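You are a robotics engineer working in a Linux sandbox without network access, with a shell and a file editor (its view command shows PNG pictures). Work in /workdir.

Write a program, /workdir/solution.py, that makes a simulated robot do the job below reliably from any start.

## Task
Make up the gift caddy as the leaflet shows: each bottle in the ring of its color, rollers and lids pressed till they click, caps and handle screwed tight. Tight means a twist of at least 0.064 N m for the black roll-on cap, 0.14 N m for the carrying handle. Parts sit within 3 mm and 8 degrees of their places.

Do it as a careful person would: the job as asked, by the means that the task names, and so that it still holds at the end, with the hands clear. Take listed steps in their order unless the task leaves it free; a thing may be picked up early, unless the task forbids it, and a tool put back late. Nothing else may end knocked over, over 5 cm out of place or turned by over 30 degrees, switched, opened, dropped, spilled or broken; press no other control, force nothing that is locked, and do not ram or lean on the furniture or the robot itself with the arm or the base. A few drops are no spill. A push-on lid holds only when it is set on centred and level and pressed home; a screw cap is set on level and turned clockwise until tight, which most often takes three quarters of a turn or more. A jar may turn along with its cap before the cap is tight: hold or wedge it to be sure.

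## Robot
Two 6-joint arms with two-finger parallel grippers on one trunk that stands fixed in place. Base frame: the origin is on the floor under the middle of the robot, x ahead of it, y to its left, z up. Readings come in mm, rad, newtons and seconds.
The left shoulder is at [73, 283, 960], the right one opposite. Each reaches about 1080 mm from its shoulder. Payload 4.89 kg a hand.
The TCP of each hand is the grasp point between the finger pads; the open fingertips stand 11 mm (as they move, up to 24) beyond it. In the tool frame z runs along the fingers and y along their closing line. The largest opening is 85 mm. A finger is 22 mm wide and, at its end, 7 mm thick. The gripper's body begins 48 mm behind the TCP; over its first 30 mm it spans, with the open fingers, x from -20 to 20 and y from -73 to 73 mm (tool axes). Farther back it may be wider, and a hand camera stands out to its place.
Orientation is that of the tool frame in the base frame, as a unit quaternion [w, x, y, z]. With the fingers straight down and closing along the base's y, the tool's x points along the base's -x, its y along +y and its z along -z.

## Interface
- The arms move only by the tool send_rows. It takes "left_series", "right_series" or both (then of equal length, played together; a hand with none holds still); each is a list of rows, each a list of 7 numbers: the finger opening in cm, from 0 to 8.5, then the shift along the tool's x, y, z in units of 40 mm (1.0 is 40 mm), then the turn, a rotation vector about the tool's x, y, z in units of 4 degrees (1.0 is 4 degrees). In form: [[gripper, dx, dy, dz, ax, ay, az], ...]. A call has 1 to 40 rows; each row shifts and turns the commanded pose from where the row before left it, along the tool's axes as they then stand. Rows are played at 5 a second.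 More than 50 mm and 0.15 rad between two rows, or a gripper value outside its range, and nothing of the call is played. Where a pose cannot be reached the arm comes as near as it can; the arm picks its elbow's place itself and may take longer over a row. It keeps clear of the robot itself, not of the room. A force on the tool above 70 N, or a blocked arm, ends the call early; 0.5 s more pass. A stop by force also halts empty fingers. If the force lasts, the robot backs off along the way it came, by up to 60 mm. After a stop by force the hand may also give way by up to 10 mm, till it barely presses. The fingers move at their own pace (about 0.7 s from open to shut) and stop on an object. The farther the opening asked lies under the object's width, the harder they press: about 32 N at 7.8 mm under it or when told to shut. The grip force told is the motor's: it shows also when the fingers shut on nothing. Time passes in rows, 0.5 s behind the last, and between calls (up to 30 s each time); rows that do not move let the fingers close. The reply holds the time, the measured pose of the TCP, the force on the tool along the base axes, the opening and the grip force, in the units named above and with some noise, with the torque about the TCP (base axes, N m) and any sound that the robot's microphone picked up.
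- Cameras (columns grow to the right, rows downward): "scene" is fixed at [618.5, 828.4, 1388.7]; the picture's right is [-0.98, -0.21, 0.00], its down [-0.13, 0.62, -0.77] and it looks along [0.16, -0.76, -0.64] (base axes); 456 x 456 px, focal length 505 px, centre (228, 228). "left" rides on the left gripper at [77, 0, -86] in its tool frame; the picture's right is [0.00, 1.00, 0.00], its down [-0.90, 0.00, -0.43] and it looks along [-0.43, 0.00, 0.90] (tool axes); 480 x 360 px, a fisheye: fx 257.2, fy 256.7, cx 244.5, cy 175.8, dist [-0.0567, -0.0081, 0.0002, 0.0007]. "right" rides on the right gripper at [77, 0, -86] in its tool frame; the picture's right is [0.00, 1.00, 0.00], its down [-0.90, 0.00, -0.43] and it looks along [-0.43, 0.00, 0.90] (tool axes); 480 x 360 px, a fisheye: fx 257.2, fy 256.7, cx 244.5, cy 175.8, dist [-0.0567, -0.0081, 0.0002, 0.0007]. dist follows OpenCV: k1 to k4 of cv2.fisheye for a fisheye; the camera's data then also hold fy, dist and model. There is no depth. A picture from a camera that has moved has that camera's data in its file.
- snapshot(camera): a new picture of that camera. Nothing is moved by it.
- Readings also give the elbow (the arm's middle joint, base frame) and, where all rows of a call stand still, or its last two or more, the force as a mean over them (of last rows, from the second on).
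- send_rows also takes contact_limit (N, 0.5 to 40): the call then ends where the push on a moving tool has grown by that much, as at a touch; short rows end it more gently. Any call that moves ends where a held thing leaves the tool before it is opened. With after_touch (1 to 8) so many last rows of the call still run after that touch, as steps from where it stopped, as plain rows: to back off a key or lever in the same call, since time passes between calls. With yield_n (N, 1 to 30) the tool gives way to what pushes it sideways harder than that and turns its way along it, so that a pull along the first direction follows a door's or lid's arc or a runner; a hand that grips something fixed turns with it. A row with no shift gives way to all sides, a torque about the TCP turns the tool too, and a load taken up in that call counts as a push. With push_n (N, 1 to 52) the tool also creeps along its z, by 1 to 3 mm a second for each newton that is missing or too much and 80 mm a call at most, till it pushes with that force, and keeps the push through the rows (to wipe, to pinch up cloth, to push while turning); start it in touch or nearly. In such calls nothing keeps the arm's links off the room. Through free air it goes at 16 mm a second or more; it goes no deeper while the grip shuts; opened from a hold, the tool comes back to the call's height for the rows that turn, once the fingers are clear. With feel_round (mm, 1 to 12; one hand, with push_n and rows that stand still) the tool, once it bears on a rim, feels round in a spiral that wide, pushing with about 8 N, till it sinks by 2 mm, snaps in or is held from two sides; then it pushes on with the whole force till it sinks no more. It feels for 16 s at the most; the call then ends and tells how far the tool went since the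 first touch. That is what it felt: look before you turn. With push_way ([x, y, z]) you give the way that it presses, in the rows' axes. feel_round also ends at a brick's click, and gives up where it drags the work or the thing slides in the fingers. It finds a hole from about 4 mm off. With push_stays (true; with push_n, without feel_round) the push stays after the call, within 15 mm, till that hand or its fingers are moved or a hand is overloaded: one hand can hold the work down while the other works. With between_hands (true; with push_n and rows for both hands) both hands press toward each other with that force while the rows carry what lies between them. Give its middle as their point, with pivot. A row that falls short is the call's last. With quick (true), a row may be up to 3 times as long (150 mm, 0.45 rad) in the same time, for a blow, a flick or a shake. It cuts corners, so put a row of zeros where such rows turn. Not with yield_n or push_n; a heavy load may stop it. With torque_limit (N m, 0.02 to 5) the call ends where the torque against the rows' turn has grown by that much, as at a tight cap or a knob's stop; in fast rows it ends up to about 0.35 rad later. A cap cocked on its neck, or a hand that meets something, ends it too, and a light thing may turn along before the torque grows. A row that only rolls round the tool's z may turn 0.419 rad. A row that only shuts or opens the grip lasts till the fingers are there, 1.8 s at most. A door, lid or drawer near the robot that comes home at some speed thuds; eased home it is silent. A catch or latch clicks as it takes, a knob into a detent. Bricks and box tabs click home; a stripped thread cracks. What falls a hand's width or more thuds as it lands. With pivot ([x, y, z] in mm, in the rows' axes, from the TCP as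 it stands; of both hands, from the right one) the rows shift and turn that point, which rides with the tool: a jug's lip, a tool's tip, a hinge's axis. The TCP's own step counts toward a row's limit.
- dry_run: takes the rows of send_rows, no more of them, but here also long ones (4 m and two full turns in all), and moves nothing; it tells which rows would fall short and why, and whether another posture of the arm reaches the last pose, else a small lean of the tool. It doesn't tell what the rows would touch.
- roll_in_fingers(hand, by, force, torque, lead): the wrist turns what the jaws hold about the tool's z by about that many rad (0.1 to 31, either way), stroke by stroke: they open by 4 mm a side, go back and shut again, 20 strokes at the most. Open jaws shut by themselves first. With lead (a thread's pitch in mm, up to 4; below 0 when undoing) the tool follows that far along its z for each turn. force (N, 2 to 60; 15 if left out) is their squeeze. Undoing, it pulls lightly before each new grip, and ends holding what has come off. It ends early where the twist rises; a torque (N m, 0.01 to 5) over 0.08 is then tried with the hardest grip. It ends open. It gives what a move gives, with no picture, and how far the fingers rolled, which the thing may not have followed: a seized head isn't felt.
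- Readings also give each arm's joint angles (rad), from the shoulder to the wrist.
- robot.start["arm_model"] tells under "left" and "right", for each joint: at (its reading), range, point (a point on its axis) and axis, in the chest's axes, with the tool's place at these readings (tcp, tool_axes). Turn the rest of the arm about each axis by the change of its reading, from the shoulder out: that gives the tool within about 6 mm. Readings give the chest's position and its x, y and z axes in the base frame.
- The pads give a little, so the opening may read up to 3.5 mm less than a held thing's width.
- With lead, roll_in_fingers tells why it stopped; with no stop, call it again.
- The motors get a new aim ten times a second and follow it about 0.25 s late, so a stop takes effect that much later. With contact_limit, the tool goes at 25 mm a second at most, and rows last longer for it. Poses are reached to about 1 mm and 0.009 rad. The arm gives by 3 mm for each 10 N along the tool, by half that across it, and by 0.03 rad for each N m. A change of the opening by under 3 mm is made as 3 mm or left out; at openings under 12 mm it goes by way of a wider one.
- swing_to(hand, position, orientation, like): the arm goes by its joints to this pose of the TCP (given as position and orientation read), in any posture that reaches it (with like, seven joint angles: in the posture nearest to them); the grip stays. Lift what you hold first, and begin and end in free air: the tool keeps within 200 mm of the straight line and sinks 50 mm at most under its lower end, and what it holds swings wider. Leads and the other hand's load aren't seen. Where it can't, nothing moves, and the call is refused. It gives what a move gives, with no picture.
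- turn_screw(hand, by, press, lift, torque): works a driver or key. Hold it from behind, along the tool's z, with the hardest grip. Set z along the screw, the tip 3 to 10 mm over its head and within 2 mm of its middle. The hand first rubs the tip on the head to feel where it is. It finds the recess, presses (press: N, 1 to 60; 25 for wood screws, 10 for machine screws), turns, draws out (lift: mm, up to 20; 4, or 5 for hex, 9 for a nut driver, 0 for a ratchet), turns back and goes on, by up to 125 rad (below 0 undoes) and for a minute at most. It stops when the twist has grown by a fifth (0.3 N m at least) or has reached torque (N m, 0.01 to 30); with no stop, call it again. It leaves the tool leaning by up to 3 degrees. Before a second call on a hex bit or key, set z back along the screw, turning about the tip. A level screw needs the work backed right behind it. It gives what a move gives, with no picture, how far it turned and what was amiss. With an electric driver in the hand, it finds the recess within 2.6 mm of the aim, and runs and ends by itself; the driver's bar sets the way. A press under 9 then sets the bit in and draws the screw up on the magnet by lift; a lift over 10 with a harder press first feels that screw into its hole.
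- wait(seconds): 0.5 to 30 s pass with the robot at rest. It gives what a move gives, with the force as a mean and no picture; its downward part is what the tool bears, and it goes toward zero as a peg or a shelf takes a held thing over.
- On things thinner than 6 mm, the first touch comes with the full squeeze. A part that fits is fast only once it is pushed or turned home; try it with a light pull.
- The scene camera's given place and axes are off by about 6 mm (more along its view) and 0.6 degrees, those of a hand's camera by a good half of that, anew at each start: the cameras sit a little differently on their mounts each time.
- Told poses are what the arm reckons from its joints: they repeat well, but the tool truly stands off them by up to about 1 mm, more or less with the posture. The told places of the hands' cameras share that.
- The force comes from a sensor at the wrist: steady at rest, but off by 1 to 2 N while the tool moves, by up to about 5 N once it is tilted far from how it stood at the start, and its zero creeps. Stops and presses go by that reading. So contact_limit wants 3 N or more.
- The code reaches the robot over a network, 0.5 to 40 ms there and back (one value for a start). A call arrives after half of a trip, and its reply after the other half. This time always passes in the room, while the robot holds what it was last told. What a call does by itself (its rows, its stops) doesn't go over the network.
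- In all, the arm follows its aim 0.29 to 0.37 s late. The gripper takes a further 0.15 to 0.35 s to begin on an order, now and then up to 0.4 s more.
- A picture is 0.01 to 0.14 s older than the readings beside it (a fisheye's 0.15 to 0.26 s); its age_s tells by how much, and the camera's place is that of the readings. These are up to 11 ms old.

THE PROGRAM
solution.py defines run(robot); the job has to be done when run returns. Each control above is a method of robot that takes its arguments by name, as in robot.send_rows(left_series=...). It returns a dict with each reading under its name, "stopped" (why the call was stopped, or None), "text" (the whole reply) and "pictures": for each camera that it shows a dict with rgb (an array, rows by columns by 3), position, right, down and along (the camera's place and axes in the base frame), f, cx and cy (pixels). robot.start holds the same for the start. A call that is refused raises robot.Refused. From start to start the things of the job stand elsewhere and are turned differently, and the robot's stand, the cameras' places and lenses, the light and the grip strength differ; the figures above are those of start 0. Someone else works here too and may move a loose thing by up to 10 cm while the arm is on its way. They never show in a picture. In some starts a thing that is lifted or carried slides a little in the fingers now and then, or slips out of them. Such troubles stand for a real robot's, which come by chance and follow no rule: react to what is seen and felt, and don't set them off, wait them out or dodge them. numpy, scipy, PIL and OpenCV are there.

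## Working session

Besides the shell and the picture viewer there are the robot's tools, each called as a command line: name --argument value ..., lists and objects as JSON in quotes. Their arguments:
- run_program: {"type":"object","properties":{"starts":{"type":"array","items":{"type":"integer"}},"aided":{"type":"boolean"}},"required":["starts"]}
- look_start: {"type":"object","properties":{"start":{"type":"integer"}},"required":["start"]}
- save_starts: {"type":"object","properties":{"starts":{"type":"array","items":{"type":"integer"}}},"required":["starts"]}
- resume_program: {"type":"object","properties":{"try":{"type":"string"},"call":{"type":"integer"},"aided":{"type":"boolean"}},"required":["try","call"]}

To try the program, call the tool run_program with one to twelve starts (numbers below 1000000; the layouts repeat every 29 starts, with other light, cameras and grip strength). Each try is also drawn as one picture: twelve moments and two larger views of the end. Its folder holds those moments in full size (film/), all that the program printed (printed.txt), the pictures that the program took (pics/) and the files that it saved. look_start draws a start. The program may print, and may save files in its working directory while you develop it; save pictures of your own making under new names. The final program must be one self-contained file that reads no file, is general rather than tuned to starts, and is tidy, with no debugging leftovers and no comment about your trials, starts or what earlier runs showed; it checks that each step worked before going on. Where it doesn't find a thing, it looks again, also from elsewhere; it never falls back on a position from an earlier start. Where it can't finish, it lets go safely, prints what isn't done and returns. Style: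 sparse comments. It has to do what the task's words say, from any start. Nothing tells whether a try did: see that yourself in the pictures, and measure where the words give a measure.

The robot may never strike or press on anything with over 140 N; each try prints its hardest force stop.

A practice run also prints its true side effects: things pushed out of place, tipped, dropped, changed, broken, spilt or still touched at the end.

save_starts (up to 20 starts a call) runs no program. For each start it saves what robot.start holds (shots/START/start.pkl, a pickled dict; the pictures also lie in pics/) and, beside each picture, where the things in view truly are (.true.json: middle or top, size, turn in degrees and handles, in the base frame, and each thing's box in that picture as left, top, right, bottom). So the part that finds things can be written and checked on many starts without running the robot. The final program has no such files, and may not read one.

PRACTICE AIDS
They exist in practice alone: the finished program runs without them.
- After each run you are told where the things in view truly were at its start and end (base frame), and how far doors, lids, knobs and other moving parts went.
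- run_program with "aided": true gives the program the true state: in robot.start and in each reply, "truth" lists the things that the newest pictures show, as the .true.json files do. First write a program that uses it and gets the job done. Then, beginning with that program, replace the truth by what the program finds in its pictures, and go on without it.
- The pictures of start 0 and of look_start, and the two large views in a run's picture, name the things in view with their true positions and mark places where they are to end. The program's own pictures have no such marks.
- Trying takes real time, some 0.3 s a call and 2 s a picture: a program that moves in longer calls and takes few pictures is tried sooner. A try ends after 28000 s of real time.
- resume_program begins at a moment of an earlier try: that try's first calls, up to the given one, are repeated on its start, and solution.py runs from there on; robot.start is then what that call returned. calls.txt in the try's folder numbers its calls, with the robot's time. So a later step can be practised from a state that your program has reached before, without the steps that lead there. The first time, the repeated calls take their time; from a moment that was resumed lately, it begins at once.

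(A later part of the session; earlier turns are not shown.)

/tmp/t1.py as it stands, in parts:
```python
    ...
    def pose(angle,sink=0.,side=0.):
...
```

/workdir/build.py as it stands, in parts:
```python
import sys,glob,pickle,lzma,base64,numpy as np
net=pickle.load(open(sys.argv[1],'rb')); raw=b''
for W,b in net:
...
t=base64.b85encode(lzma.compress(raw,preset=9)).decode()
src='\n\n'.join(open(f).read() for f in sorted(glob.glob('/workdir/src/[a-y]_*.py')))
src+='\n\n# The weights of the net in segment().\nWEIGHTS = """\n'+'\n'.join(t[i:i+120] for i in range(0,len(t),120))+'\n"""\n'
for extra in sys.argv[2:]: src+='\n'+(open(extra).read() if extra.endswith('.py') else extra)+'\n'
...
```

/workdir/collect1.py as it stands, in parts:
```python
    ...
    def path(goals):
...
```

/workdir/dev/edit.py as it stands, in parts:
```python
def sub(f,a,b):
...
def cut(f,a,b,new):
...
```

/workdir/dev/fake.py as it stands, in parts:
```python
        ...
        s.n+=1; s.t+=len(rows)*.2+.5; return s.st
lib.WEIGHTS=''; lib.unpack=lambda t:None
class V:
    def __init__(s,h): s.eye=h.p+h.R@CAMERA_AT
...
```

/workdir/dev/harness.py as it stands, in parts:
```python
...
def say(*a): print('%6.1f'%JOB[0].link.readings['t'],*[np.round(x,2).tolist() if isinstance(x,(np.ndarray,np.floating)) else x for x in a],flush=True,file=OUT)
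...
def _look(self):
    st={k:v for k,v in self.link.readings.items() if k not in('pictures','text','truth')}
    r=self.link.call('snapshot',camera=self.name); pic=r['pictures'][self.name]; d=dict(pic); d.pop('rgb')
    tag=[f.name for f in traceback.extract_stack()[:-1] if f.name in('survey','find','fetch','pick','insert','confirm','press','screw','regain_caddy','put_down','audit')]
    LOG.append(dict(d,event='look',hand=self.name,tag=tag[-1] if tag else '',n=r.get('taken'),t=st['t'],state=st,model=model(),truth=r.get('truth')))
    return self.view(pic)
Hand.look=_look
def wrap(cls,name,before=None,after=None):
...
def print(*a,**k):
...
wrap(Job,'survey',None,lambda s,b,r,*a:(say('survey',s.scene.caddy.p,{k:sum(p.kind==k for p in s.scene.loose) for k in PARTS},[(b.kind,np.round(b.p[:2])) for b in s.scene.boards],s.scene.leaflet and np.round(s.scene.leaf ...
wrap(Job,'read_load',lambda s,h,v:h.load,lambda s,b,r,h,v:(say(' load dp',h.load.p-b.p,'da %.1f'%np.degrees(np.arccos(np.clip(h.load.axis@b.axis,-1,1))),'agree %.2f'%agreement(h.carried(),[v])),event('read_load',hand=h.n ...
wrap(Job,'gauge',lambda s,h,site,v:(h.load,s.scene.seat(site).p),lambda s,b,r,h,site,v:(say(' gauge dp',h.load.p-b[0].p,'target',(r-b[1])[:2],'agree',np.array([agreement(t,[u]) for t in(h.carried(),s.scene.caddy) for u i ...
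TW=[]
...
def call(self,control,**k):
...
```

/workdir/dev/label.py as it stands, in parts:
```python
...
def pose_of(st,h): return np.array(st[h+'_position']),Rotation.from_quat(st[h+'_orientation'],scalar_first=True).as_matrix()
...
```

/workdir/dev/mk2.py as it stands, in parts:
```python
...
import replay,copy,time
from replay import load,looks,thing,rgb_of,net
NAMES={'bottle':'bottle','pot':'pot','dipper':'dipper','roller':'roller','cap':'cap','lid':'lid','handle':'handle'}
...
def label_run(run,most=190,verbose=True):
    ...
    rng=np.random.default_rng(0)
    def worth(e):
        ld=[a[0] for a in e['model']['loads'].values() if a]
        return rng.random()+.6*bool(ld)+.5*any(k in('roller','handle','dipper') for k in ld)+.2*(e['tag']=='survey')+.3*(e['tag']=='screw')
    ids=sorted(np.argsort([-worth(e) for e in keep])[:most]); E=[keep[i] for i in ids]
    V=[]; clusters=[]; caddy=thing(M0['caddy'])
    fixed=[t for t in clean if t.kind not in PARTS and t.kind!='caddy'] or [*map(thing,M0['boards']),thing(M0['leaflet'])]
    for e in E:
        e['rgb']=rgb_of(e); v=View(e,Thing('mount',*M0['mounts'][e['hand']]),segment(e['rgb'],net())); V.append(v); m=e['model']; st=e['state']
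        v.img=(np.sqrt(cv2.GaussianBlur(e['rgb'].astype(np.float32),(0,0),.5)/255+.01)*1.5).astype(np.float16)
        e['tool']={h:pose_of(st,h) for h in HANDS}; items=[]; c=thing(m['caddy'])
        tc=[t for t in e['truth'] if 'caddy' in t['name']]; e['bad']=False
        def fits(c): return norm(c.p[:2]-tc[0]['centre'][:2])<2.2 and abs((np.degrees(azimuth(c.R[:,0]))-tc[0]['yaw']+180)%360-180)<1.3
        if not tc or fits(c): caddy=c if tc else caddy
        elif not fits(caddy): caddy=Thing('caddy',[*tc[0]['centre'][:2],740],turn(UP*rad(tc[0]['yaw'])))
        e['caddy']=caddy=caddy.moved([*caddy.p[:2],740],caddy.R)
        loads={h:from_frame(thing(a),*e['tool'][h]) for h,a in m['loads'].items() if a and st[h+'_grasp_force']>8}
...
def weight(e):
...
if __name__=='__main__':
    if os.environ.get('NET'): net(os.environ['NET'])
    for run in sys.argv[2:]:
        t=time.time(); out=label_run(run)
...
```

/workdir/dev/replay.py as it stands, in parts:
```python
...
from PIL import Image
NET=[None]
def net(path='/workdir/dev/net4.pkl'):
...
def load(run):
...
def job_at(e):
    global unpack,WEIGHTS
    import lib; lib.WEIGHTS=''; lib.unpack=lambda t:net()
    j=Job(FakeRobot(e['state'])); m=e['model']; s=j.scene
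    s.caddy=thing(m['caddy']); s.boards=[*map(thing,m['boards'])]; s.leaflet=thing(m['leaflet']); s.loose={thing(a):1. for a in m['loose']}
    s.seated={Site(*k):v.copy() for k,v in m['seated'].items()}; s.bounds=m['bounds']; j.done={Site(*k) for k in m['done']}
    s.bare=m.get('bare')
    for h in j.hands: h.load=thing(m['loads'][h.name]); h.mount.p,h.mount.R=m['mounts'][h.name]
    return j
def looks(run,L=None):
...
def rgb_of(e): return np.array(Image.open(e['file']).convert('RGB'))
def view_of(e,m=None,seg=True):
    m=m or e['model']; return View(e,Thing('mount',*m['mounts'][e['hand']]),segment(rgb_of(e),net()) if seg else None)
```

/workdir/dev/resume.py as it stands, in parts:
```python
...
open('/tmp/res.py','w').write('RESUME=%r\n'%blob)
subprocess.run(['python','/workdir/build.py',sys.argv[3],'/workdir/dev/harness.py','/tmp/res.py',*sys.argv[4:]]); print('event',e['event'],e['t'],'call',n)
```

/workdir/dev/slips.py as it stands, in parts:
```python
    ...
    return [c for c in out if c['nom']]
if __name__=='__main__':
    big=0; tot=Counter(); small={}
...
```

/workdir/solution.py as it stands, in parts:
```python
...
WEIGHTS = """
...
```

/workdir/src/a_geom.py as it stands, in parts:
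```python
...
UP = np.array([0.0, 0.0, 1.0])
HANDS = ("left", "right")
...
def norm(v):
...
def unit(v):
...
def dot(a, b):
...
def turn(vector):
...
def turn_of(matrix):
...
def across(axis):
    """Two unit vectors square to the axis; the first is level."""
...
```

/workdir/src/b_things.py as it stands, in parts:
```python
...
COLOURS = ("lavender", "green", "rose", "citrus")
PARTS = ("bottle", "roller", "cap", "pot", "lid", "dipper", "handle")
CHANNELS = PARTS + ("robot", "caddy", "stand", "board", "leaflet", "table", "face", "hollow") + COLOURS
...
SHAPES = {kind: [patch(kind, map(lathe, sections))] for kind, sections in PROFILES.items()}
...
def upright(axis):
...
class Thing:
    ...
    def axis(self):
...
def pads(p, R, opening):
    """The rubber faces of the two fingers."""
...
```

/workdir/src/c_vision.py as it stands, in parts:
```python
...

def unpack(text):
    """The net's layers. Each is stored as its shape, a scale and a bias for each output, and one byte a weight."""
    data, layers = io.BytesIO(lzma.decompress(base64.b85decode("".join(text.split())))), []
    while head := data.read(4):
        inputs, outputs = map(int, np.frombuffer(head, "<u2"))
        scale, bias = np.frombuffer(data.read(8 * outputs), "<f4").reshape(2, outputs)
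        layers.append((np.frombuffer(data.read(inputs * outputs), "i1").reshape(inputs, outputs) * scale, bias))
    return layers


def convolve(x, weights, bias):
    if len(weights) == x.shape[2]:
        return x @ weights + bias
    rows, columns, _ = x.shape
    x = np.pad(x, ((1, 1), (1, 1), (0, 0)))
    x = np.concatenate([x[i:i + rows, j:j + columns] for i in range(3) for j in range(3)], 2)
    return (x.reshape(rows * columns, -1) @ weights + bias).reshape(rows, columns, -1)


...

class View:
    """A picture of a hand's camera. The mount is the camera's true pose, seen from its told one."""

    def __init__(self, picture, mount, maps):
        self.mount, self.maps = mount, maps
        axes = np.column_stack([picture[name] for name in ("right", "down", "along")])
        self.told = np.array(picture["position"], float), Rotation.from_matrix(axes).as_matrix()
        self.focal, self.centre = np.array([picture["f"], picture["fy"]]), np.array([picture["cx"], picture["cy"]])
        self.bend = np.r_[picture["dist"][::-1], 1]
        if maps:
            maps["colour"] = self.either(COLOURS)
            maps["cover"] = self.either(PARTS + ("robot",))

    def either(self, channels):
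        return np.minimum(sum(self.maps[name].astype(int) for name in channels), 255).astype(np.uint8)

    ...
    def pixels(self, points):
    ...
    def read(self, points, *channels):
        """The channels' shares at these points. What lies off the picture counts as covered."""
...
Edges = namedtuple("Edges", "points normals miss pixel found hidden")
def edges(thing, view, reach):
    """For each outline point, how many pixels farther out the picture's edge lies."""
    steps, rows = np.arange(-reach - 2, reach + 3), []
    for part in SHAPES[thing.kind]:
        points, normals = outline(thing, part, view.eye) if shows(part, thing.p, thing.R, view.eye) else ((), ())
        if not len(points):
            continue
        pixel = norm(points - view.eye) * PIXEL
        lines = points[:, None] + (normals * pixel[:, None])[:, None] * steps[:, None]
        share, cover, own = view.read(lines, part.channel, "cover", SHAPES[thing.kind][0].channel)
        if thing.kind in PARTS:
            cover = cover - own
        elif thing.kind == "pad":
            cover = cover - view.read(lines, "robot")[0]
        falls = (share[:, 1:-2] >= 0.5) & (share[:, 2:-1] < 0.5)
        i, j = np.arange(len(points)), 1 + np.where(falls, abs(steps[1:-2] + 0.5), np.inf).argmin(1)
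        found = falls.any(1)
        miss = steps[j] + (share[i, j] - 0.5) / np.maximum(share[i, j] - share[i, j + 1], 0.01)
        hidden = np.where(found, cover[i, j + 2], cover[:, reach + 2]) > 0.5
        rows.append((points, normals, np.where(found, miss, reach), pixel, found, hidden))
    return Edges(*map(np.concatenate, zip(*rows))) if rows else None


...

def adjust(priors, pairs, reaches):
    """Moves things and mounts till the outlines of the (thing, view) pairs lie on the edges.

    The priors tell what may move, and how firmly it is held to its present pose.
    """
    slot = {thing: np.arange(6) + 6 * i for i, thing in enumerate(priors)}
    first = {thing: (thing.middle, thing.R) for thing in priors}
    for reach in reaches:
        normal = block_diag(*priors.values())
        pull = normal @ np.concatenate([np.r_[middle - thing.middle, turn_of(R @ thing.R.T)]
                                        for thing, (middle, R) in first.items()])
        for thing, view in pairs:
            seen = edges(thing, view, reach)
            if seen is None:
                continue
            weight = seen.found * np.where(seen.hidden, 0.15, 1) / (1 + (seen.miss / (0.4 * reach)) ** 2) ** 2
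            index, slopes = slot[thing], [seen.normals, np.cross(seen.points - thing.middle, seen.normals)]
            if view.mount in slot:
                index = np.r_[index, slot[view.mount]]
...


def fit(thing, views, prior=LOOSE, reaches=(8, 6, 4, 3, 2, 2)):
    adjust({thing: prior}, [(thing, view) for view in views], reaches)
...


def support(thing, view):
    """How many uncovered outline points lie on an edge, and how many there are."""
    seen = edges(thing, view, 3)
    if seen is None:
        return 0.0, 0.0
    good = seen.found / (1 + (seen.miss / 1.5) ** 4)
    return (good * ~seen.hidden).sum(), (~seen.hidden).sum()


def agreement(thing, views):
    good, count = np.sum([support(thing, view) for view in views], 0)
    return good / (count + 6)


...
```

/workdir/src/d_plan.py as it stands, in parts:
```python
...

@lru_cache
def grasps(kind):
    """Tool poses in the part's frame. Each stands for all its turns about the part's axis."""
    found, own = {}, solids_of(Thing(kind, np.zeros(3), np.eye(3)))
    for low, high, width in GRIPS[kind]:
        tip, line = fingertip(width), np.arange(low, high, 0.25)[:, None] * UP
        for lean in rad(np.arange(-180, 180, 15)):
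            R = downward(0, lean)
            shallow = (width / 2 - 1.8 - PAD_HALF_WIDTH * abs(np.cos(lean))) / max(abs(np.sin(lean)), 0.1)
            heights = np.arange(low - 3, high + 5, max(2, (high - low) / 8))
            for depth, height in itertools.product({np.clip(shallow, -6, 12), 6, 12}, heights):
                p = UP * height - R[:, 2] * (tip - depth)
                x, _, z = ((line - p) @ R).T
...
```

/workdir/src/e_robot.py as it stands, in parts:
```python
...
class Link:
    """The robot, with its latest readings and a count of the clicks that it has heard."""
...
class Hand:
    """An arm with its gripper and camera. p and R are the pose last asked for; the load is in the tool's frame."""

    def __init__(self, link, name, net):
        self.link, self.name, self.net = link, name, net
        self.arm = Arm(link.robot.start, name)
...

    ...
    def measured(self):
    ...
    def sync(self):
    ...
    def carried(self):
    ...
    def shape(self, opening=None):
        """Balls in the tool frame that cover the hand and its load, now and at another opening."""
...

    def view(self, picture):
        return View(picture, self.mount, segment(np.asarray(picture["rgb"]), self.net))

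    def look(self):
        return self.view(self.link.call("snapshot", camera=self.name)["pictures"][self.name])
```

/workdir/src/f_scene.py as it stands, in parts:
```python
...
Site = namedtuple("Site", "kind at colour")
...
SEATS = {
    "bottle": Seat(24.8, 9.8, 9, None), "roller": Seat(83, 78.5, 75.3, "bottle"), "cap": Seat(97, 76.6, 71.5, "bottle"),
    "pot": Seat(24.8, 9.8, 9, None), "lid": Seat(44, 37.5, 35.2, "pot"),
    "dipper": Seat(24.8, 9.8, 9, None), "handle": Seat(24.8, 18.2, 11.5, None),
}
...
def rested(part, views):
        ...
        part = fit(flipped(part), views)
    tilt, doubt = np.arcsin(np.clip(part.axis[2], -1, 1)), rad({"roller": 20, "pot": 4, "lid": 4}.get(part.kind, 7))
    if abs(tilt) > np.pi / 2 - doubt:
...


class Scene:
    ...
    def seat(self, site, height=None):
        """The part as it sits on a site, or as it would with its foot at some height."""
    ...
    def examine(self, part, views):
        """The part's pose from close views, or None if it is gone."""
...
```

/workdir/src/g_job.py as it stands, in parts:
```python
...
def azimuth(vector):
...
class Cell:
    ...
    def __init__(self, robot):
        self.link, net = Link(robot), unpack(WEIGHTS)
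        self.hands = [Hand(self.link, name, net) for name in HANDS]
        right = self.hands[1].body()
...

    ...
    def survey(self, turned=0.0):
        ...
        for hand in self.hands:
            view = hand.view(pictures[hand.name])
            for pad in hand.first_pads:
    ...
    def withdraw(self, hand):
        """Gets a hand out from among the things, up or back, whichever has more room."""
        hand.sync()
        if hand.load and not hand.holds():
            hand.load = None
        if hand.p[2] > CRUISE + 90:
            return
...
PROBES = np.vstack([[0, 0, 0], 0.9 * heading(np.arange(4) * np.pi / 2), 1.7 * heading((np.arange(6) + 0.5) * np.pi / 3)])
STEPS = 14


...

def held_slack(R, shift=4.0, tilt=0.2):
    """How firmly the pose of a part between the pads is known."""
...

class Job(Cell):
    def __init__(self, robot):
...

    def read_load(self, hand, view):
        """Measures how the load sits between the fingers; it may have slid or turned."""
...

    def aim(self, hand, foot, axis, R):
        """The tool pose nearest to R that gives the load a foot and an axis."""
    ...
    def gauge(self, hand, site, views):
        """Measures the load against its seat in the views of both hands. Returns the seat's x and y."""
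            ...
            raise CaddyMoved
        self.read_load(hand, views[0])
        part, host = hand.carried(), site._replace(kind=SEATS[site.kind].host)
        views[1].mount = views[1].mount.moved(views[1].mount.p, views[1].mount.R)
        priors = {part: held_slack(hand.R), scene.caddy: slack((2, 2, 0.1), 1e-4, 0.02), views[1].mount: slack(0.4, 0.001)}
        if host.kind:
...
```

```bash
cd /workdir/dev; export OPENBLAS_NUM_THREADS=1; cp -r ../src /workdir/dev/src_030; (nohup nice python train.py net5.pkl 4200 0.005 net4.pkl ../ds/a:0.8 ../ds/b > t5.log 2>&1 &)
python - <<'E'
from edit import *
f='src/c_vision.py'
cut(f,'def unpack(text):','def convolve','''@lru_cache
def nets():
    """The layers of the two nets. Each is stored as its shape, a scale and a bias for each output, and a byte a weight."""
    data, layers = io.BytesIO(lzma.decompress(base64.b85decode("".join(WEIGHTS.split())))), []
    while head := data.read(4):
        inputs, outputs = map(int, np.frombuffer(head, "<u2"))
        scale, bias = np.frombuffer(data.read(8 * outputs), "<f4").reshape(2, outputs)
        layers.append((np.frombuffer(data.read(inputs * outputs), "i1").reshape(inputs, outputs) * scale, bias))
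    return layers[:19], layers[19:]


''')
cut(f,'def convolve','class View','''def convolve(x, layers):
    weights, bias = next(layers)
    if len(weights) > x.shape[2]:
        rows, columns, _ = x.shape
        x = np.pad(x, ((1, 1), (1, 1), (0, 0)))
        x = np.concatenate([x[i:i + rows, j:j + columns] for i in range(3) for j in range(3)], 2)
    return (x.reshape(-1, len(weights)) @ weights + bias).reshape(*x.shape[:2], -1)


def refine(x, layers):
    x = np.maximum(x, 0)
    return x + np.maximum(convolve(x, layers), 0)


def encode(x, layers, depth):
    levels = []
    for _ in range(depth):
        x = refine(convolve(np.concatenate([x[i::2, j::2] for i in (0, 1) for j in (0, 1)], 2), layers), layers)
        levels.append(x)
    return levels


def segment(rgb):
    """A small U-Net: for each channel, the share of each 2 x 2 pixels that shows it, from 0 to 255."""
    layers, (rows, columns, _) = iter(nets()[0]), rgb.shape
    *levels, x = encode(np.pad(rgb, ((0, -rows % 32), (0, -columns % 32), (0, 0))).astype(np.float32) / 64 - 2, layers, 5)
    for skipped in levels[::-1]:
        x = refine(skipped + convolve(x, layers).repeat(2, 0).repeat(2, 1), layers)
    shares = 255 / (1 + np.exp(-np.clip(convolve(x, layers)[:rows // 2, :columns // 2], -20, 20)))
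    return {name: np.rint(shares[..., i]).astype(np.uint8) for i, name in enumerate(CHANNELS)}


Sighting = namedtuple("Sighting", "shift axis shift_spread axis_spread")


def sight_roller(point, view):
    """The second net: how far a roller lies beside the line of sight to a point, and its axis. It looks both ways up."""
    frame, steps, found = upright(unit(point - view.eye)), (np.arange(64) - 31.5) * 0.6, []
    at = view.pixels(point + steps[:, None] * frame[:, 0] + steps[:, None, None] * frame[:, 1])
    crop = cv2.remap(view.rgb, at.astype(np.float32), None, cv2.INTER_CUBIC).astype(np.float32)
    crop = (crop - 0.7 * crop.mean((0, 1))) / 48
    for way in (1, -1):
        layers = iter(nets()[1])
        found.append(convolve(encode(crop[::way, ::way], layers, 6)[-1], layers)[0, 0] * np.r_[[way] * 4, 1, 1, 1])
    mean = np.mean(found, 0)
    return Sighting(frame[:, :2] @ mean[:2], frame @ unit(mean[2:5]), *np.exp(mean[5:]))


''')
cut(f,'    def __init__(self, picture, mount, maps):','    def either','''    def __init__(self, picture, mount):
        self.mount, self.rgb = mount, np.ascontiguousarray(picture["rgb"])
        axes = np.column_stack([picture[name] for name in ("right", "down", "along")])
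        self.told = np.array(picture["position"], float), Rotation.from_matrix(axes).as_matrix()
        self.focal, self.centre = np.array([picture["f"], picture["fy"]]), np.array([picture["cx"], picture["cy"]])
        self.bend = np.r_[picture["dist"][::-1], 1]
        self.maps = segment(self.rgb)
        self.maps.update(colour=self.either(COLOURS), cover=self.either(PARTS + ("robot",)))

''')
cut(f,'def adjust(priors','def fit(thing','''def misses(thing, view, reach):
    """Points of the thing, each with a direction, how far along it the view puts the point, and a weight."""
    if thing.kind == "roller":
        # The axis is told by a point far out on it. Edges are many and err together, so these few weigh more.
        seen, lever, sides = sight_roller(thing.middle, view), 1000, np.array(across(unit(thing.middle - view.eye)))
        normals, angle = np.array(across(thing.axis)), np.arccos(np.clip(dot(seen.axis, thing.axis), -1, 1))
        spreads = np.repeat([seen.shift_spread, lever * seen.axis_spread], 2)
        return (thing.middle + np.outer([0, 0, lever, lever], thing.axis), np.vstack([sides, normals]),
                np.r_[sides @ seen.shift, lever * angle * unit(normals @ seen.axis)],
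                4 / spreads ** 2 / (1 + (seen.axis_spread / 0.15) ** 4))
    seen = edges(thing, view, reach)
    weights = seen.found * np.where(seen.hidden, 0.15, 1) / (1 + (seen.miss / (0.4 * reach)) ** 2) ** 2
    return seen.points, seen.normals, seen.miss * seen.pixel, weights / seen.pixel ** 2


def adjust(priors, pairs, reaches):
    """Moves things and mounts till the things of the (thing, view) pairs lie where the views show them.

    The priors tell what may move, and how firmly it is held to its present pose.
    """
    slot = {thing: np.arange(6) + 6 * i for i, thing in enumerate(priors)}
    first = {thing: (thing.middle, thing.R) for thing in priors}
    for reach in reaches:
        normal = block_diag(*priors.values())
        pull = normal @ np.concatenate([np.r_[middle - thing.middle, turn_of(R @ thing.R.T)]
                                        for thing, (middle, R) in first.items()])
        for thing, view in pairs:
            points, normals, miss, weights = misses(thing, view, reach)
            index, slopes = slot[thing], [normals, np.cross(points - thing.middle, normals)]
            if view.mount in slot:
                index = np.r_[index, slot[view.mount]]
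                slopes += [-normals @ view.axes, np.cross(normals, points - view.eye) @ view.axes]
            slopes = np.hstack(slopes)
            normal[np.ix_(index, index)] += slopes.T * weights @ slopes
            pull[index] += slopes.T * weights @ miss
        step = np.linalg.solve(normal, pull)
        for thing in priors:
            change, middle = step[slot[thing]], thing.middle
            thing.R = turn(change[3:]) @ thing.R
            thing.p = thing.p + middle + change[:3] - thing.middle


''')
sub(f,'''    steps, rows = np.arange(-reach - 2, reach + 3), []
''','''    steps, rows = np.arange(-reach - 2, reach + 3), [(*np.zeros((2, 0, 3)), *np.zeros((4, 0), bool))]
''')
sub(f,'''    return Edges(*map(np.concatenate, zip(*rows))) if rows else None''','''    return Edges(*map(np.concatenate, zip(*rows)))''')
cut(f,'def support(thing, view):','def agreement','''def support(thing, view):
    """How many uncovered outline points lie on an edge, and how many there are. A roller goes by its area."""
    if thing.kind == "roller":
        share, cover = np.mean(view.read(thing.at(SHAPES["roller"][0].inner), "roller", "cover"), 1)
        seen = sight_roller(thing.middle, view)
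        doubt = (norm(seen.shift) / 3) ** 4 + (norm(seen.axis - thing.axis) / 0.5) ** 4 + (seen.axis_spread / 0.25) ** 4
        return 40 * share / (1 + doubt), 40 * (1 - cover + share)
    seen = edges(thing, view, 3)
    good = seen.found / (1 + (seen.miss / 1.5) ** 4)
    return (good * ~seen.hidden).sum(), (~seen.hidden).sum()


''')
f='src/e_robot.py'
sub(f,'''    def __init__(self, link, name, net):
        self.link, self.name, self.net = link, name, net''','''    def __init__(self, link, name):
        self.link, self.name = link, name''')
cut(f,'    def view(self, picture):',None,'''    def look(self):
        return View(self.link.call("snapshot", camera=self.name)["pictures"][self.name], self.mount)
''')
f='src/g_job.py'
sub(f,'''        self.link, net = Link(robot), unpack(WEIGHTS)
        self.hands = [Hand(self.link, name, net) for name in HANDS]''','''        self.link = Link(robot)
        self.hands = [Hand(self.link, name) for name in HANDS]''')
sub(f,'view = hand.view(pictures[hand.name])','view = View(pictures[hand.name], hand.mount)')
sub('dev/harness.py','return self.view(pic)','return View(pic,self.mount)')
sub('build.py',"net=pickle.load(open(sys.argv[1],'rb'))","net=[l for f in sys.argv[1].split(',') for l in pickle.load(open(f,'rb'))]")
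sub('build.py',"# The weights of the net in segment().","# The weights of the two nets.")
sub('dev/fake.py',"lib.WEIGHTS=''; lib.unpack=lambda t:None\n","")
open('/workdir/dev/lib.py','w').write('''import glob as _g,os as _os,pickle as _pk
for _f in sorted(_g.glob('/workdir/src/[a-y]_*.py')): exec(compile(open(_f).read(),_f,'exec'),globals())
NETS=[_os.environ.get('NET','/workdir/dev/net4.pkl'),_os.environ.get('RNET','/workdir/dev/r2.pkl')]
@lru_cache
def nets(): return [_pk.load(open(f,'rb')) for f in NETS]
_View=View
class View(_View):
    """maps: True segments the picture, None leaves it."""
    def __init__(self,picture,mount,maps=True):
        if maps is True: return _View.__init__(self,picture,mount)
        self.mount,self.maps,self.rgb=mount,None,picture.get('rgb')
        self.told=np.array(picture["position"],float),Rotation.from_matrix(np.column_stack([picture[n] for n in("right","down","along")])).as_matrix()
        self.focal,self.centre=np.array([picture["f"],picture["fy"]]),np.array([picture["cx"],picture["cy"]]); self.bend=np.r_[picture["dist"][::-1],1]
def mount_of(x): return Thing('mount',x[:3],turn(x[3:]))
''')
cut('dev/replay.py','NET=[None]','START=','')
sub('dev/replay.py','''    global unpack,WEIGHTS
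    import lib; lib.WEIGHTS=''; lib.unpack=lambda t:net()
''','')
sub('dev/replay.py',"return View(e,Thing('mount',*m['mounts'][e['hand']]),segment(rgb_of(e),net()) if seg else None)","return View(dict(e,rgb=rgb_of(e)) if seg else e,Thing('mount',*m['mounts'][e['hand']]),True if seg else None)")
sub('dev/mk2.py',"load,looks,thing,rgb_of,net","load,looks,thing,rgb_of")
sub('dev/mk2.py',",segment(e['rgb'],net()))",")")
sub('dev/mk2.py',"    if os.environ.get('NET'): net(os.environ['NET'])\n","")
E
cat > evpick.py <<'E'
# re-runs examine on the looks before each pick
import sys
from replay import *
tl=lambda a:np.degrees(np.arccos(np.clip(a[2],-1,1)))
kind=sys.argv[1]; rows=[]
for run in sorted(os.listdir('/workdir/runs')):
    if not any(a in run for a in sys.argv[2:]) or not os.path.exists(f'/workdir/runs/{run}/log.pkl'): continue
    L=load(run); looks(run,L); recent=[]
    for e in L:
        if e['event']=='advance': recent=[]; part=None
        if e['event']=='look' and e['tag']=='fetch': recent.append(e)
        if len(recent)==2 and e is recent[-1]:
            c=e['position']+e['along']*190; m=e['model']
            def off(a): return sum(norm(np.cross(thing(a).middle-x['position'],unit(x['along']*np.cos(.105)-x['down']*np.sin(.105)))) for x in recent)
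            part=thing(min(m['loose'],key=off))
            if part.kind!=kind: continue
            j=job_at(e); V=[view_of(x) for x in recent]; part=min(j.scene.loose,key=lambda t:norm(t.middle-part.middle)); mid=part.middle
            T=[x for x in e['truth'] if x['name'].endswith(kind) and norm(x['centre']-mid)<25]; x=T and min(T,key=lambda x:norm(x['centre']-mid))
            new=j.scene.examine(part,V)
            if not new or not x:
                print(run[9:],'%.0f'%e['t'],'found' if new else 'none','truth',x and (x['centre'],x['tilt']),mid.round()); continue
            d=new.middle-x['centre']; dy=(np.degrees(azimuth(new.axis))-x['yaw'])%180-90; rows.append([*d,tl(new.axis)-x['tilt'],dy if abs(x['tilt']-90)<3 else 0,agreement(new,V)])
            if norm(d)>2 or abs(rows[-1][3])>5 or abs(rows[-1][4])>12: print(run[9:],'%.0f'%e['t'],np.round(rows[-1],1),x['centre'],x['tilt'])
print(len(rows),np.mean(rows,0).round(2),np.percentile(np.abs(rows),[10,50,90],axis=0).round(2))
E
time python evpick.py roller 030_
```

```text
101 439 [-0.6 -0.5 -0.  -0.  88.6  0.8] [768.0, 89.0, 748.0] 90
102 1140 [-0.1 -0.7  0.9 -6.   0.   0.8] [810.0, 101.0, 750.0] 133
103 953 [ 0.2  0.6  0.  -0.  20.3  0.8] [848.0, 277.0, 758.0] 90
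104 1134 [ 0.9 -1.7 -0.7  1.9  0.   0.9] [786.0, -98.0, 828.0] 0
104 1145 [ 0.7 -1.7  0.8  0.6  0.   0.9] [786.0, -98.0, 828.0] 0
106 254 [ -0.9  -1.5  -0.   -0.  -89.8   0.8] [771.0, 466.0, 748.0] 90
106 386 [ 0.  -0.8 -0.   0.  24.9  0.8] [840.0, 200.0, 748.0] 90
106 402 [ 0.  -1.  -0.   0.  20.7  0.8] [840.0, 200.0, 748.0] 90
106 442 [ 0.5 -1.  -0.   0.  88.2  0.8] [870.0, 462.0, 748.0] 90
108 1032 none truth ([835.0, -140.0, 830.0], 180) [ 834. -140.  830.]
108 1687 none truth ([835.0, -140.0, 830.0], 180) [ 835. -140.  831.]
108 1837 none truth [] [ 851. -128.  809.]
109 685 [-0.3 -0.2  1.3  6.6  0.   0.9] [851.0, -32.0, 829.0] 110
111 613 [-0.3  0.5  0.   0.  88.5  0.9] [892.0, 371.0, 748.0] 90
85 [-0.04 -0.15  0.06  0.07  3.17  0.85] [[0.07 0.06 0.   0.   0.   0.8 ]
 [0.41 0.45 0.   0.   1.12 0.85]
 [0.95 1.09 0.82 1.38 5.25 0.9 ]]
real	0m29.982s
user	0m27.881s
sys	0m0.983s
```

```bash
cd /workdir/dev; export OPENBLAS_NUM_THREADS=1; python - <<'E'
from edit import *
f='src/g_job.py'
sub('src/f_scene.py','{"roller": 20,','{"roller": 15,')
cut(f,'def held_slack','class Job','''def held_slack(R, shift, tilt):
    """How firmly the pose of a part is known that can slide and swing between the pads."""
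    axes = block_diag(R, R)
    return axes @ np.diag(np.array([shift, 0.05, shift, 0.002, tilt, 0.002]) ** -2.0) @ axes.T


''')
sub(f,'''        hand.sync()
        self.read_load(hand, hand.look())
        return hand
''','''        hand.sync()
        return hand
''')
cut(f,'    def read_load(self','    def aim(self','''    def read_load(self, hand, views):
        """The load as the hand took it, unless the views plainly show that it has slid or swung."""
        part, R = hand.carried(), hand.measured()[1]
        best, least = part, agreement(fit(hand.carried(), views, held_slack(R, *FIRM), (5, 3, 2)), views)
        for tilt, gain in ((FIRM[1], 0.08), (0.3, 0.15)) if least < 0.85 else ():
            tries = [fit(part.moved(part.p - UP * slide, part.R), views, held_slack(R, 6, tilt), (14, 10, 7, 5, 3, 2))
                     for slide in (0, 10)]
            score, seen = max(((agreement(seen, views), seen) for seen in tries), key=lambda option: option[0])
            if score > max(least + gain, 0.5):
                best, least = seen, score
        return best

''')
sub(f,'''        self.read_load(hand, views[0])
        part, host = hand.carried(), site''','''        part, host = self.read_load(hand, views), site''')
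sub(f,'priors = {part: held_slack(hand.R), ','priors = {part: held_slack(hand.R, *FIRM), ')
sub(f,'STEPS = 14\n','FIRM = 0.2, 0.002\nSTEPS = 14\n')
cut('dev/harness.py',"wrap(Job,'read_load'","wrap(Job,'gauge'","")
sub('dev/harness.py',"(say(' gauge dp',h.load.p-b[0].p,","(say(' gauge dp',h.load.p-b[0].p,'da %.1f'%np.degrees(np.arccos(np.clip(h.load.axis@b[0].axis,-1,1))),")
E
cat > evg.py <<'E'
# caches the views of each first insertion try; then scores gauge against the truth
import sys,lib,copy
from replay import *
from slips import carries
from label import pose_of
def cases(runs):
    out=[]
    for run in runs:
        L=load(run); looks(run,L); cur=None
        for i,e in enumerate(L):
            if e['event']=='pick': cur=dict(run=run,hand=e['hand'],nom=None,steps=[],t=e['t'],final=None); out.append(cur)
            if e['event']=='look' and cur and cur['nom'] is None and e['model']['loads'][cur['hand']]: cur['nom']=thing(e['model']['loads'][cur['hand']])
            if e['event']=='gauge' and len(cur['steps'])<2:
                two=[x for x in L[:i] if x['event']=='look'][-2:]; cur['site']=Site(*e['site']); cur['steps'].append(two)
            if e['event']=='let_go' and cur and cur['steps'] and cur['final'] is None: cur['final']=next((x['truth'] for x in L[i:] if x['event']=='look'),None)
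    return [c for c in out if len(c['steps'])==2]
def true_of(truth,kind,c,far=30):
    T=[t for t in truth or () if t['name'].endswith(kind) and norm(t['centre']-c)<far]; return min(T,key=lambda t:norm(t['centre']-c)) if T else None
def score(c):
    j=job_at(c['steps'][0][0]); h=j.hands[c['hand']=='right']; h.load=c['nom']; site=c['site']; R=pose_of(c['steps'][0][0]['state'],c['hand'])[1]
    for two,V in zip(c['steps'],c['views']):
        j.link.readings.update(two[1]['state']); h.sync(); V=[copy.copy(v) for v in V]
        try: target=j.gauge(h,site,V)
        except Trouble: return None
    part=h.carried(); truth=two[0]['truth']+two[1]['truth']; t=true_of(truth,site.kind,part.middle); host=SEATS[site.kind].host
    base=true_of(truth,host,j.scene.seat(site._replace(kind=host)).middle,8) if host else true_of(c['final'],site.kind,j.scene.seat(site).middle,8)
    moved=norm(h.load.middle-c['nom'].middle); swung=np.degrees(np.arccos(np.clip(h.load.axis@c['nom'].axis,-1,1)))
    tl=np.degrees(np.arccos(np.clip(part.axis[2],-1,1)))
    if not t or not base: return [np.nan]*4+[moved,swung,agreement(part,V[:1]),agreement(part,V[1:])]
    e=(part.middle-t['centre'])-np.r_[(target-base['centre'])[:2],0]; y=unit(R[:,1]*[1,1,0])
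    return [e@np.cross(y,UP),e@y,e[2],tl-t['tilt'],moved,swung,agreement(part,V[:1]),agreement(part,V[1:])]
def report(C,verbose=True):
    rows={}
    for c in C:
        r=score(c)
        if r is None: verbose and print(c['run'][9:],'%.0f'%c['t'],'caddy lost'); continue
        if verbose and (np.hypot(*r[:2])>1.7 or abs(r[2])>2.5 or abs(r[3])>4 or r[4]>2.5 or r[5]>3): print(c['run'][9:],'%.0f'%c['t'],c['site'].kind,np.round(r,1).tolist())
        if not abs(r[3])>10: rows.setdefault(c['site'].kind,[]).append(r)
    for k,r in rows.items():
        r=np.array(r); print('  %-7s'%k,np.isfinite(r[:,0]).sum(),'rms',np.sqrt(np.nanmean(np.minimum(r[:,:4]**2,9),0)).round(2),'mean',np.nanmean(r[:,:3],0).round(2),'moved',np.median(r[:,4:],0).round(2),flush=True)
def get(pats):
    C=cases([r for r in sorted(os.listdir('/workdir/runs')) if any(a in r for a in pats) and os.path.exists(f'/workdir/runs/{r}/log.pkl')])
    for c in C: c['views']=[[view_of(e) for e in two] for two in c['steps']]
    return C
if __name__=='__main__':
    import warnings; warnings.simplefilter('ignore')
    C=get(sys.argv[1].split(',')); report(C)
    for code in sys.argv[2:]: print(code); exec(code,vars(lib)); report(C,False)
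E
time python evg.py 030_ "FIRM=.05,.001" "FIRM=.1,.002" "FIRM=.5,.004"
```

```text
101 121 bottle [0.1, 0.6, 3.2, 0.2, 0.0, 0.0, 0.2, 0.4]
101 608 roller [1.8, 0.1, -2.5, -2.7, 0.2, 0.1, 0.8, 0.6]
101 680 roller [2.4, 1.3, 2.7, -148.9, 0.3, 0.0, 0.4, 0.7]
101 996 roller [-0.8, -0.9, 0.3, -1.7, 2.6, 0.2, 0.9, 0.8]
101 1928 lid [nan, nan, nan, nan, 3.7, 0.0, 0.5, 0.6]
101 2118 dipper [nan, nan, nan, nan, 4.6, 1.7, 0.7, 0.3]
102 155 bottle [-1.1, 1.4, 0.3, 0.3, 0.4, 0.0, 0.5, 0.7]
102 460 bottle [-0.1, 0.1, 1.8, -179.5, 0.0, 0.0, 0.3, 0.3]
102 940 roller [0.9, 0.4, -0.0, -154.9, 0.0, 0.0, 0.0, 0.6]
104 205 bottle [-0.6, 1.7, -0.4, 0.4, 0.0, 0.0, 0.3, 0.5]
104 552 roller [-0.2, 1.5, 1.1, 12.0, 0.1, 0.1, 0.8, 0.0]
104 688 roller [1.2, 1.0, 0.5, -9.4, 0.9, 19.4, 0.8, 0.8]
104 1148 roller [-0.2, -0.2, 1.3, 5.8, 0.1, 0.1, 0.8, 0.1]
104 1205 cap [-0.1, 2.0, -0.0, -0.6, 0.4, 0.0, 0.6, 0.4]
104 1980 lid [nan, nan, nan, nan, 4.3, 0.1, 0.8, 0.1]
104 2041 lid [nan, nan, nan, nan, 3.0, 0.0, 0.8, 0.4]
105 360 roller [-1.3, -0.2, -0.6, -6.7, 0.8, 0.1, 0.9, 0.5]
105 432 roller [0.7, 0.4, -0.4, -9.6, 0.5, 0.1, 0.8, 0.2]
106 122 bottle [-1.7, 0.6, -0.2, -0.2, 0.0, 0.1, 0.4, 0.7]
106 444 roller [0.1, 1.6, -0.1, -20.5, 1.5, 0.5, 0.8, 0.8]
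106 548 roller [0.5, -0.2, -0.8, -1.5, 1.2, 24.5, 0.8, 0.7]
107 458 roller [1.0, -1.6, 1.5, 0.9, 0.5, 23.0, 0.7, 0.7]
108 170 bottle [2.1, 0.1, 1.2, 0.1, 0.6, 0.0, 0.7, 0.5]
108 286 roller [0.4, 0.1, 0.2, -9.7, 0.5, 0.0, 0.8, 0.1]
108 442 roller [2.1, 0.0, -0.8, -0.2, 0.4, 0.1, 0.8, 0.2]
108 623 roller [0.5, 0.5, -1.3, -3.2, 3.0, 174.8, 0.8, 0.0]
108 856 roller [12.3, -1.1, -10.4, -9.6, 14.9, 0.2, 0.8, 0.0]
108 1688 roller [-0.6, 0.1, -1.1, -132.7, 0.0, 0.0, 0.0, 0.0]
109 563 roller [1.5, -1.0, 1.0, -18.9, 2.7, 136.2, 0.8, 0.4]
109 689 roller [0.5, 0.1, 5.4, -142.9, 0.0, 0.0, 0.0, 0.1]
110 249 bottle [-0.1, -0.1, -0.1, 0.6, 2.7, 0.0, 0.5, 0.4]
110 572 roller [4.7, -0.3, 0.2, -8.4, 3.5, 20.7, 0.8, 0.0]
111 795 roller [-2.1, -0.2, 0.7, 0.0, 0.3, 0.0, 0.9, 0.8]
111 982 roller [2.5, -0.1, 1.8, -145.6, 0.6, 0.0, 0.7, 0.6]
111 2058 lid [nan, nan, nan, nan, 2.4, 6.2, 0.6, 0.5]
111 2184 lid [nan, nan, nan, nan, 3.4, 0.0, 0.7, 0.6]
  bottle  47 rms [0.78 0.69 0.79 0.41] mean [-0.08  0.1   0.45] moved [0.43 0.04 0.51 0.58]
  roller  38 rms [1.12 0.71 1.   1.83] mean [ 0.43 -0.02 -0.27] moved [0.62 0.06 0.84 0.73]
  cap     17 rms [0.72 0.79 0.55 0.4 ] mean [ 0.15  0.39 -0.35] moved [0.24 0.01 0.59 0.47]
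  pot     18 rms [0.61 0.8  0.71 0.49] mean [-0.02  0.25 -0.24] moved [0.37 0.08 0.89 0.45]
  lid     0 rms [nan nan nan nan] mean [nan nan nan] moved [0.23 0.03 0.57 0.48]
  dipper  1 rms [0.97 0.98 1.56 0.32] mean [ 0.97 -0.98  1.56] moved [1.39 0.02 0.62 0.3 ]
  handle  0 rms [nan nan nan nan] mean [nan nan nan] moved [0.02 0.01 0.38 0.69]
FIRM=.05,.001
  bottle  47 rms [0.85 0.68 0.96 0.41] mean [-0.11  0.11  0.46] moved [0.47 0.04 0.5  0.57]
  roller  39 rms [1.12 0.74 1.09 1.88] mean [ 0.44  0.02 -0.33] moved [0.08 0.04 0.83 0.74]
  cap     17 rms [0.71 0.79 0.61 0.4 ] mean [ 0.29  0.38 -0.39] moved [0.03 0.   0.6  0.47]
  pot     18 rms [0.75 0.79 0.85 0.49] mean [-0.05  0.24 -0.27] moved [0.08 0.03 0.86 0.45]
  lid     0 rms [nan nan nan nan] mean [nan nan nan] moved [0.81 0.02 0.56 0.46]
  dipper  1 rms [0.89 0.98 1.59 0.33] mean [ 0.89 -0.98  1.59] moved [1.38 0.01 0.62 0.3 ]
  handle  0 rms [nan nan nan nan] mean [nan nan nan] moved [0.02 0.01 0.38 0.69]
FIRM=.1,.002
  bottle  47 rms [0.86 0.69 0.91 0.41] mean [-0.04  0.11  0.42] moved [0.18 0.05 0.5  0.57]
  roller  38 rms [1.14 0.71 1.07 1.83] mean [ 0.46 -0.02 -0.3 ] moved [0.24 0.06 0.83 0.73]
  cap     17 rms [0.87 0.78 0.92 0.4 ] mean [ 0.31  0.39 -0.5 ] moved [0.11 0.01 0.59 0.47]
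  pot     18 rms [0.69 0.79 0.9  0.5 ] mean [ 0.    0.24 -0.33] moved [0.21 0.08 0.88 0.44]
  lid     0 rms [nan nan nan nan] mean [nan nan nan] moved [0.14 0.03 0.58 0.45]
  dipper  1 rms [0.97 0.98 1.55 0.32] mean [ 0.97 -0.98  1.55] moved [1.39 0.02 0.62 0.3 ]
  handle  0 rms [nan nan nan nan] mean [nan nan nan] moved [0.02 0.01 0.38 0.69]
FIRM=.5,.004
  bottle  47 rms [0.81 0.69 0.83 0.4 ] mean [0.05 0.09 0.49] moved [0.73 0.08 0.53 0.59]
  roller  38 rms [1.17 0.71 0.9  1.81] mean [ 0.36  0.03 -0.31] moved [1.09 0.17 0.84 0.73]
  cap     17 rms [0.75 0.79 0.73 0.42] mean [ 0.31  0.39 -0.54] moved [0.47 0.05 0.6  0.47]
  pot     18 rms [0.62 0.79 0.77 0.49] mean [ 0.12  0.25 -0.42] moved [0.66 0.16 0.91 0.43]
  lid     0 rms [nan nan nan nan] mean [nan nan nan] moved [0.77 0.12 0.58 0.5 ]
  dipper  1 rms [1.19 0.97 1.22 0.26] mean [ 1.19 -0.97  1.22] moved [1.04 0.05 0.59 0.28]
  handle  0 rms [nan nan nan nan] mean [nan nan nan] moved [0.14 0.06 0.38 0.69]
real	4m21.640s
user	4m14.142s
sys	0m3.238s
```

```bash
cd /workdir; tail -5 dev/t5.log; ls -la src dev/*.pkl; wc -l src/*; ps aux | grep python | head
```

```text
4630 pictures
1 0.00 57 112 45 46 17 259 823 61 27 146 46 175 63 47 72 57 75 114 63
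1968 0.10 94 243 156 177 117 405 287 92 51 208 75 206 99 95 126 108 82 131 168
4695 0.20 92 241 153 165 113 405 308 90 51 208 77 213 99 96 121 108 87 128 166
-rw-r--r-- 1 agent agent   4602 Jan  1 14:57 dev/cal0.pkl
-rw-r--r-- 1 agent agent 497209 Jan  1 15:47 dev/net0.pkl
-rw-r--r-- 1 agent agent 497209 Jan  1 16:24 dev/net1.pkl
-rw-r--r-- 1 agent agent 497209 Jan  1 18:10 dev/net2.pkl
-rw-r--r-- 1 agent agent 497209 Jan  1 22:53 dev/net3.pkl
-rw-r--r-- 1 agent agent 974552 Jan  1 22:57 dev/net3w.pkl
-rw-r--r-- 1 agent agent 974552 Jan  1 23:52 dev/net4.pkl
-rw-r--r-- 1 agent agent 974552 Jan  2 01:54 dev/net5.pkl
-rw-r--r-- 1 agent agent 530155 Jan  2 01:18 dev/r1.pkl
-rw-r--r-- 1 agent agent 530155 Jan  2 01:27 dev/r2.pkl
-rw-r--r-- 1 agent agent    604 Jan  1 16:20 dev/rollerkeys.pkl

src:
total 120
drwxr-xr-x  3 agent agent  4096 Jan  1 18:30 .
drwxr-xr-x 11 agent agent  4096 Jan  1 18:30 ..
drwxr-xr-x  2 agent agent  4096 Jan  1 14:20 __pycache__
-rw-r--r--  1 agent agent  6863 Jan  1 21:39 a_geom.py
-rw-r--r--  1 agent agent  4675 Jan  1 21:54 b_things.py
-rw-r--r--  1 agent agent 17542 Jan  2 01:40 c_vision.py
-rw-r--r--  1 agent agent 16532 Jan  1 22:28 d_plan.py
-rw-r--r--  1 agent agent  5971 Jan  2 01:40 e_robot.py
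-rw-r--r--  1 agent agent 10682 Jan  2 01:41 f_scene.py
-rw-r--r--  1 agent agent 32454 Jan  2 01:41 g_job.py
      0 src/__pycache__
    171 src/a_geom.py
    106 src/b_things.py
    356 src/c_vision.py
    317 src/d_plan.py
    138 src/e_robot.py
    195 src/f_scene.py
    645 src/g_job.py
   1928 total
agent     8774  0.0  0.0   4320  2640 ?        S    01:57   0:00 grep pythonwc: src/__pycache__: Is a directory
```

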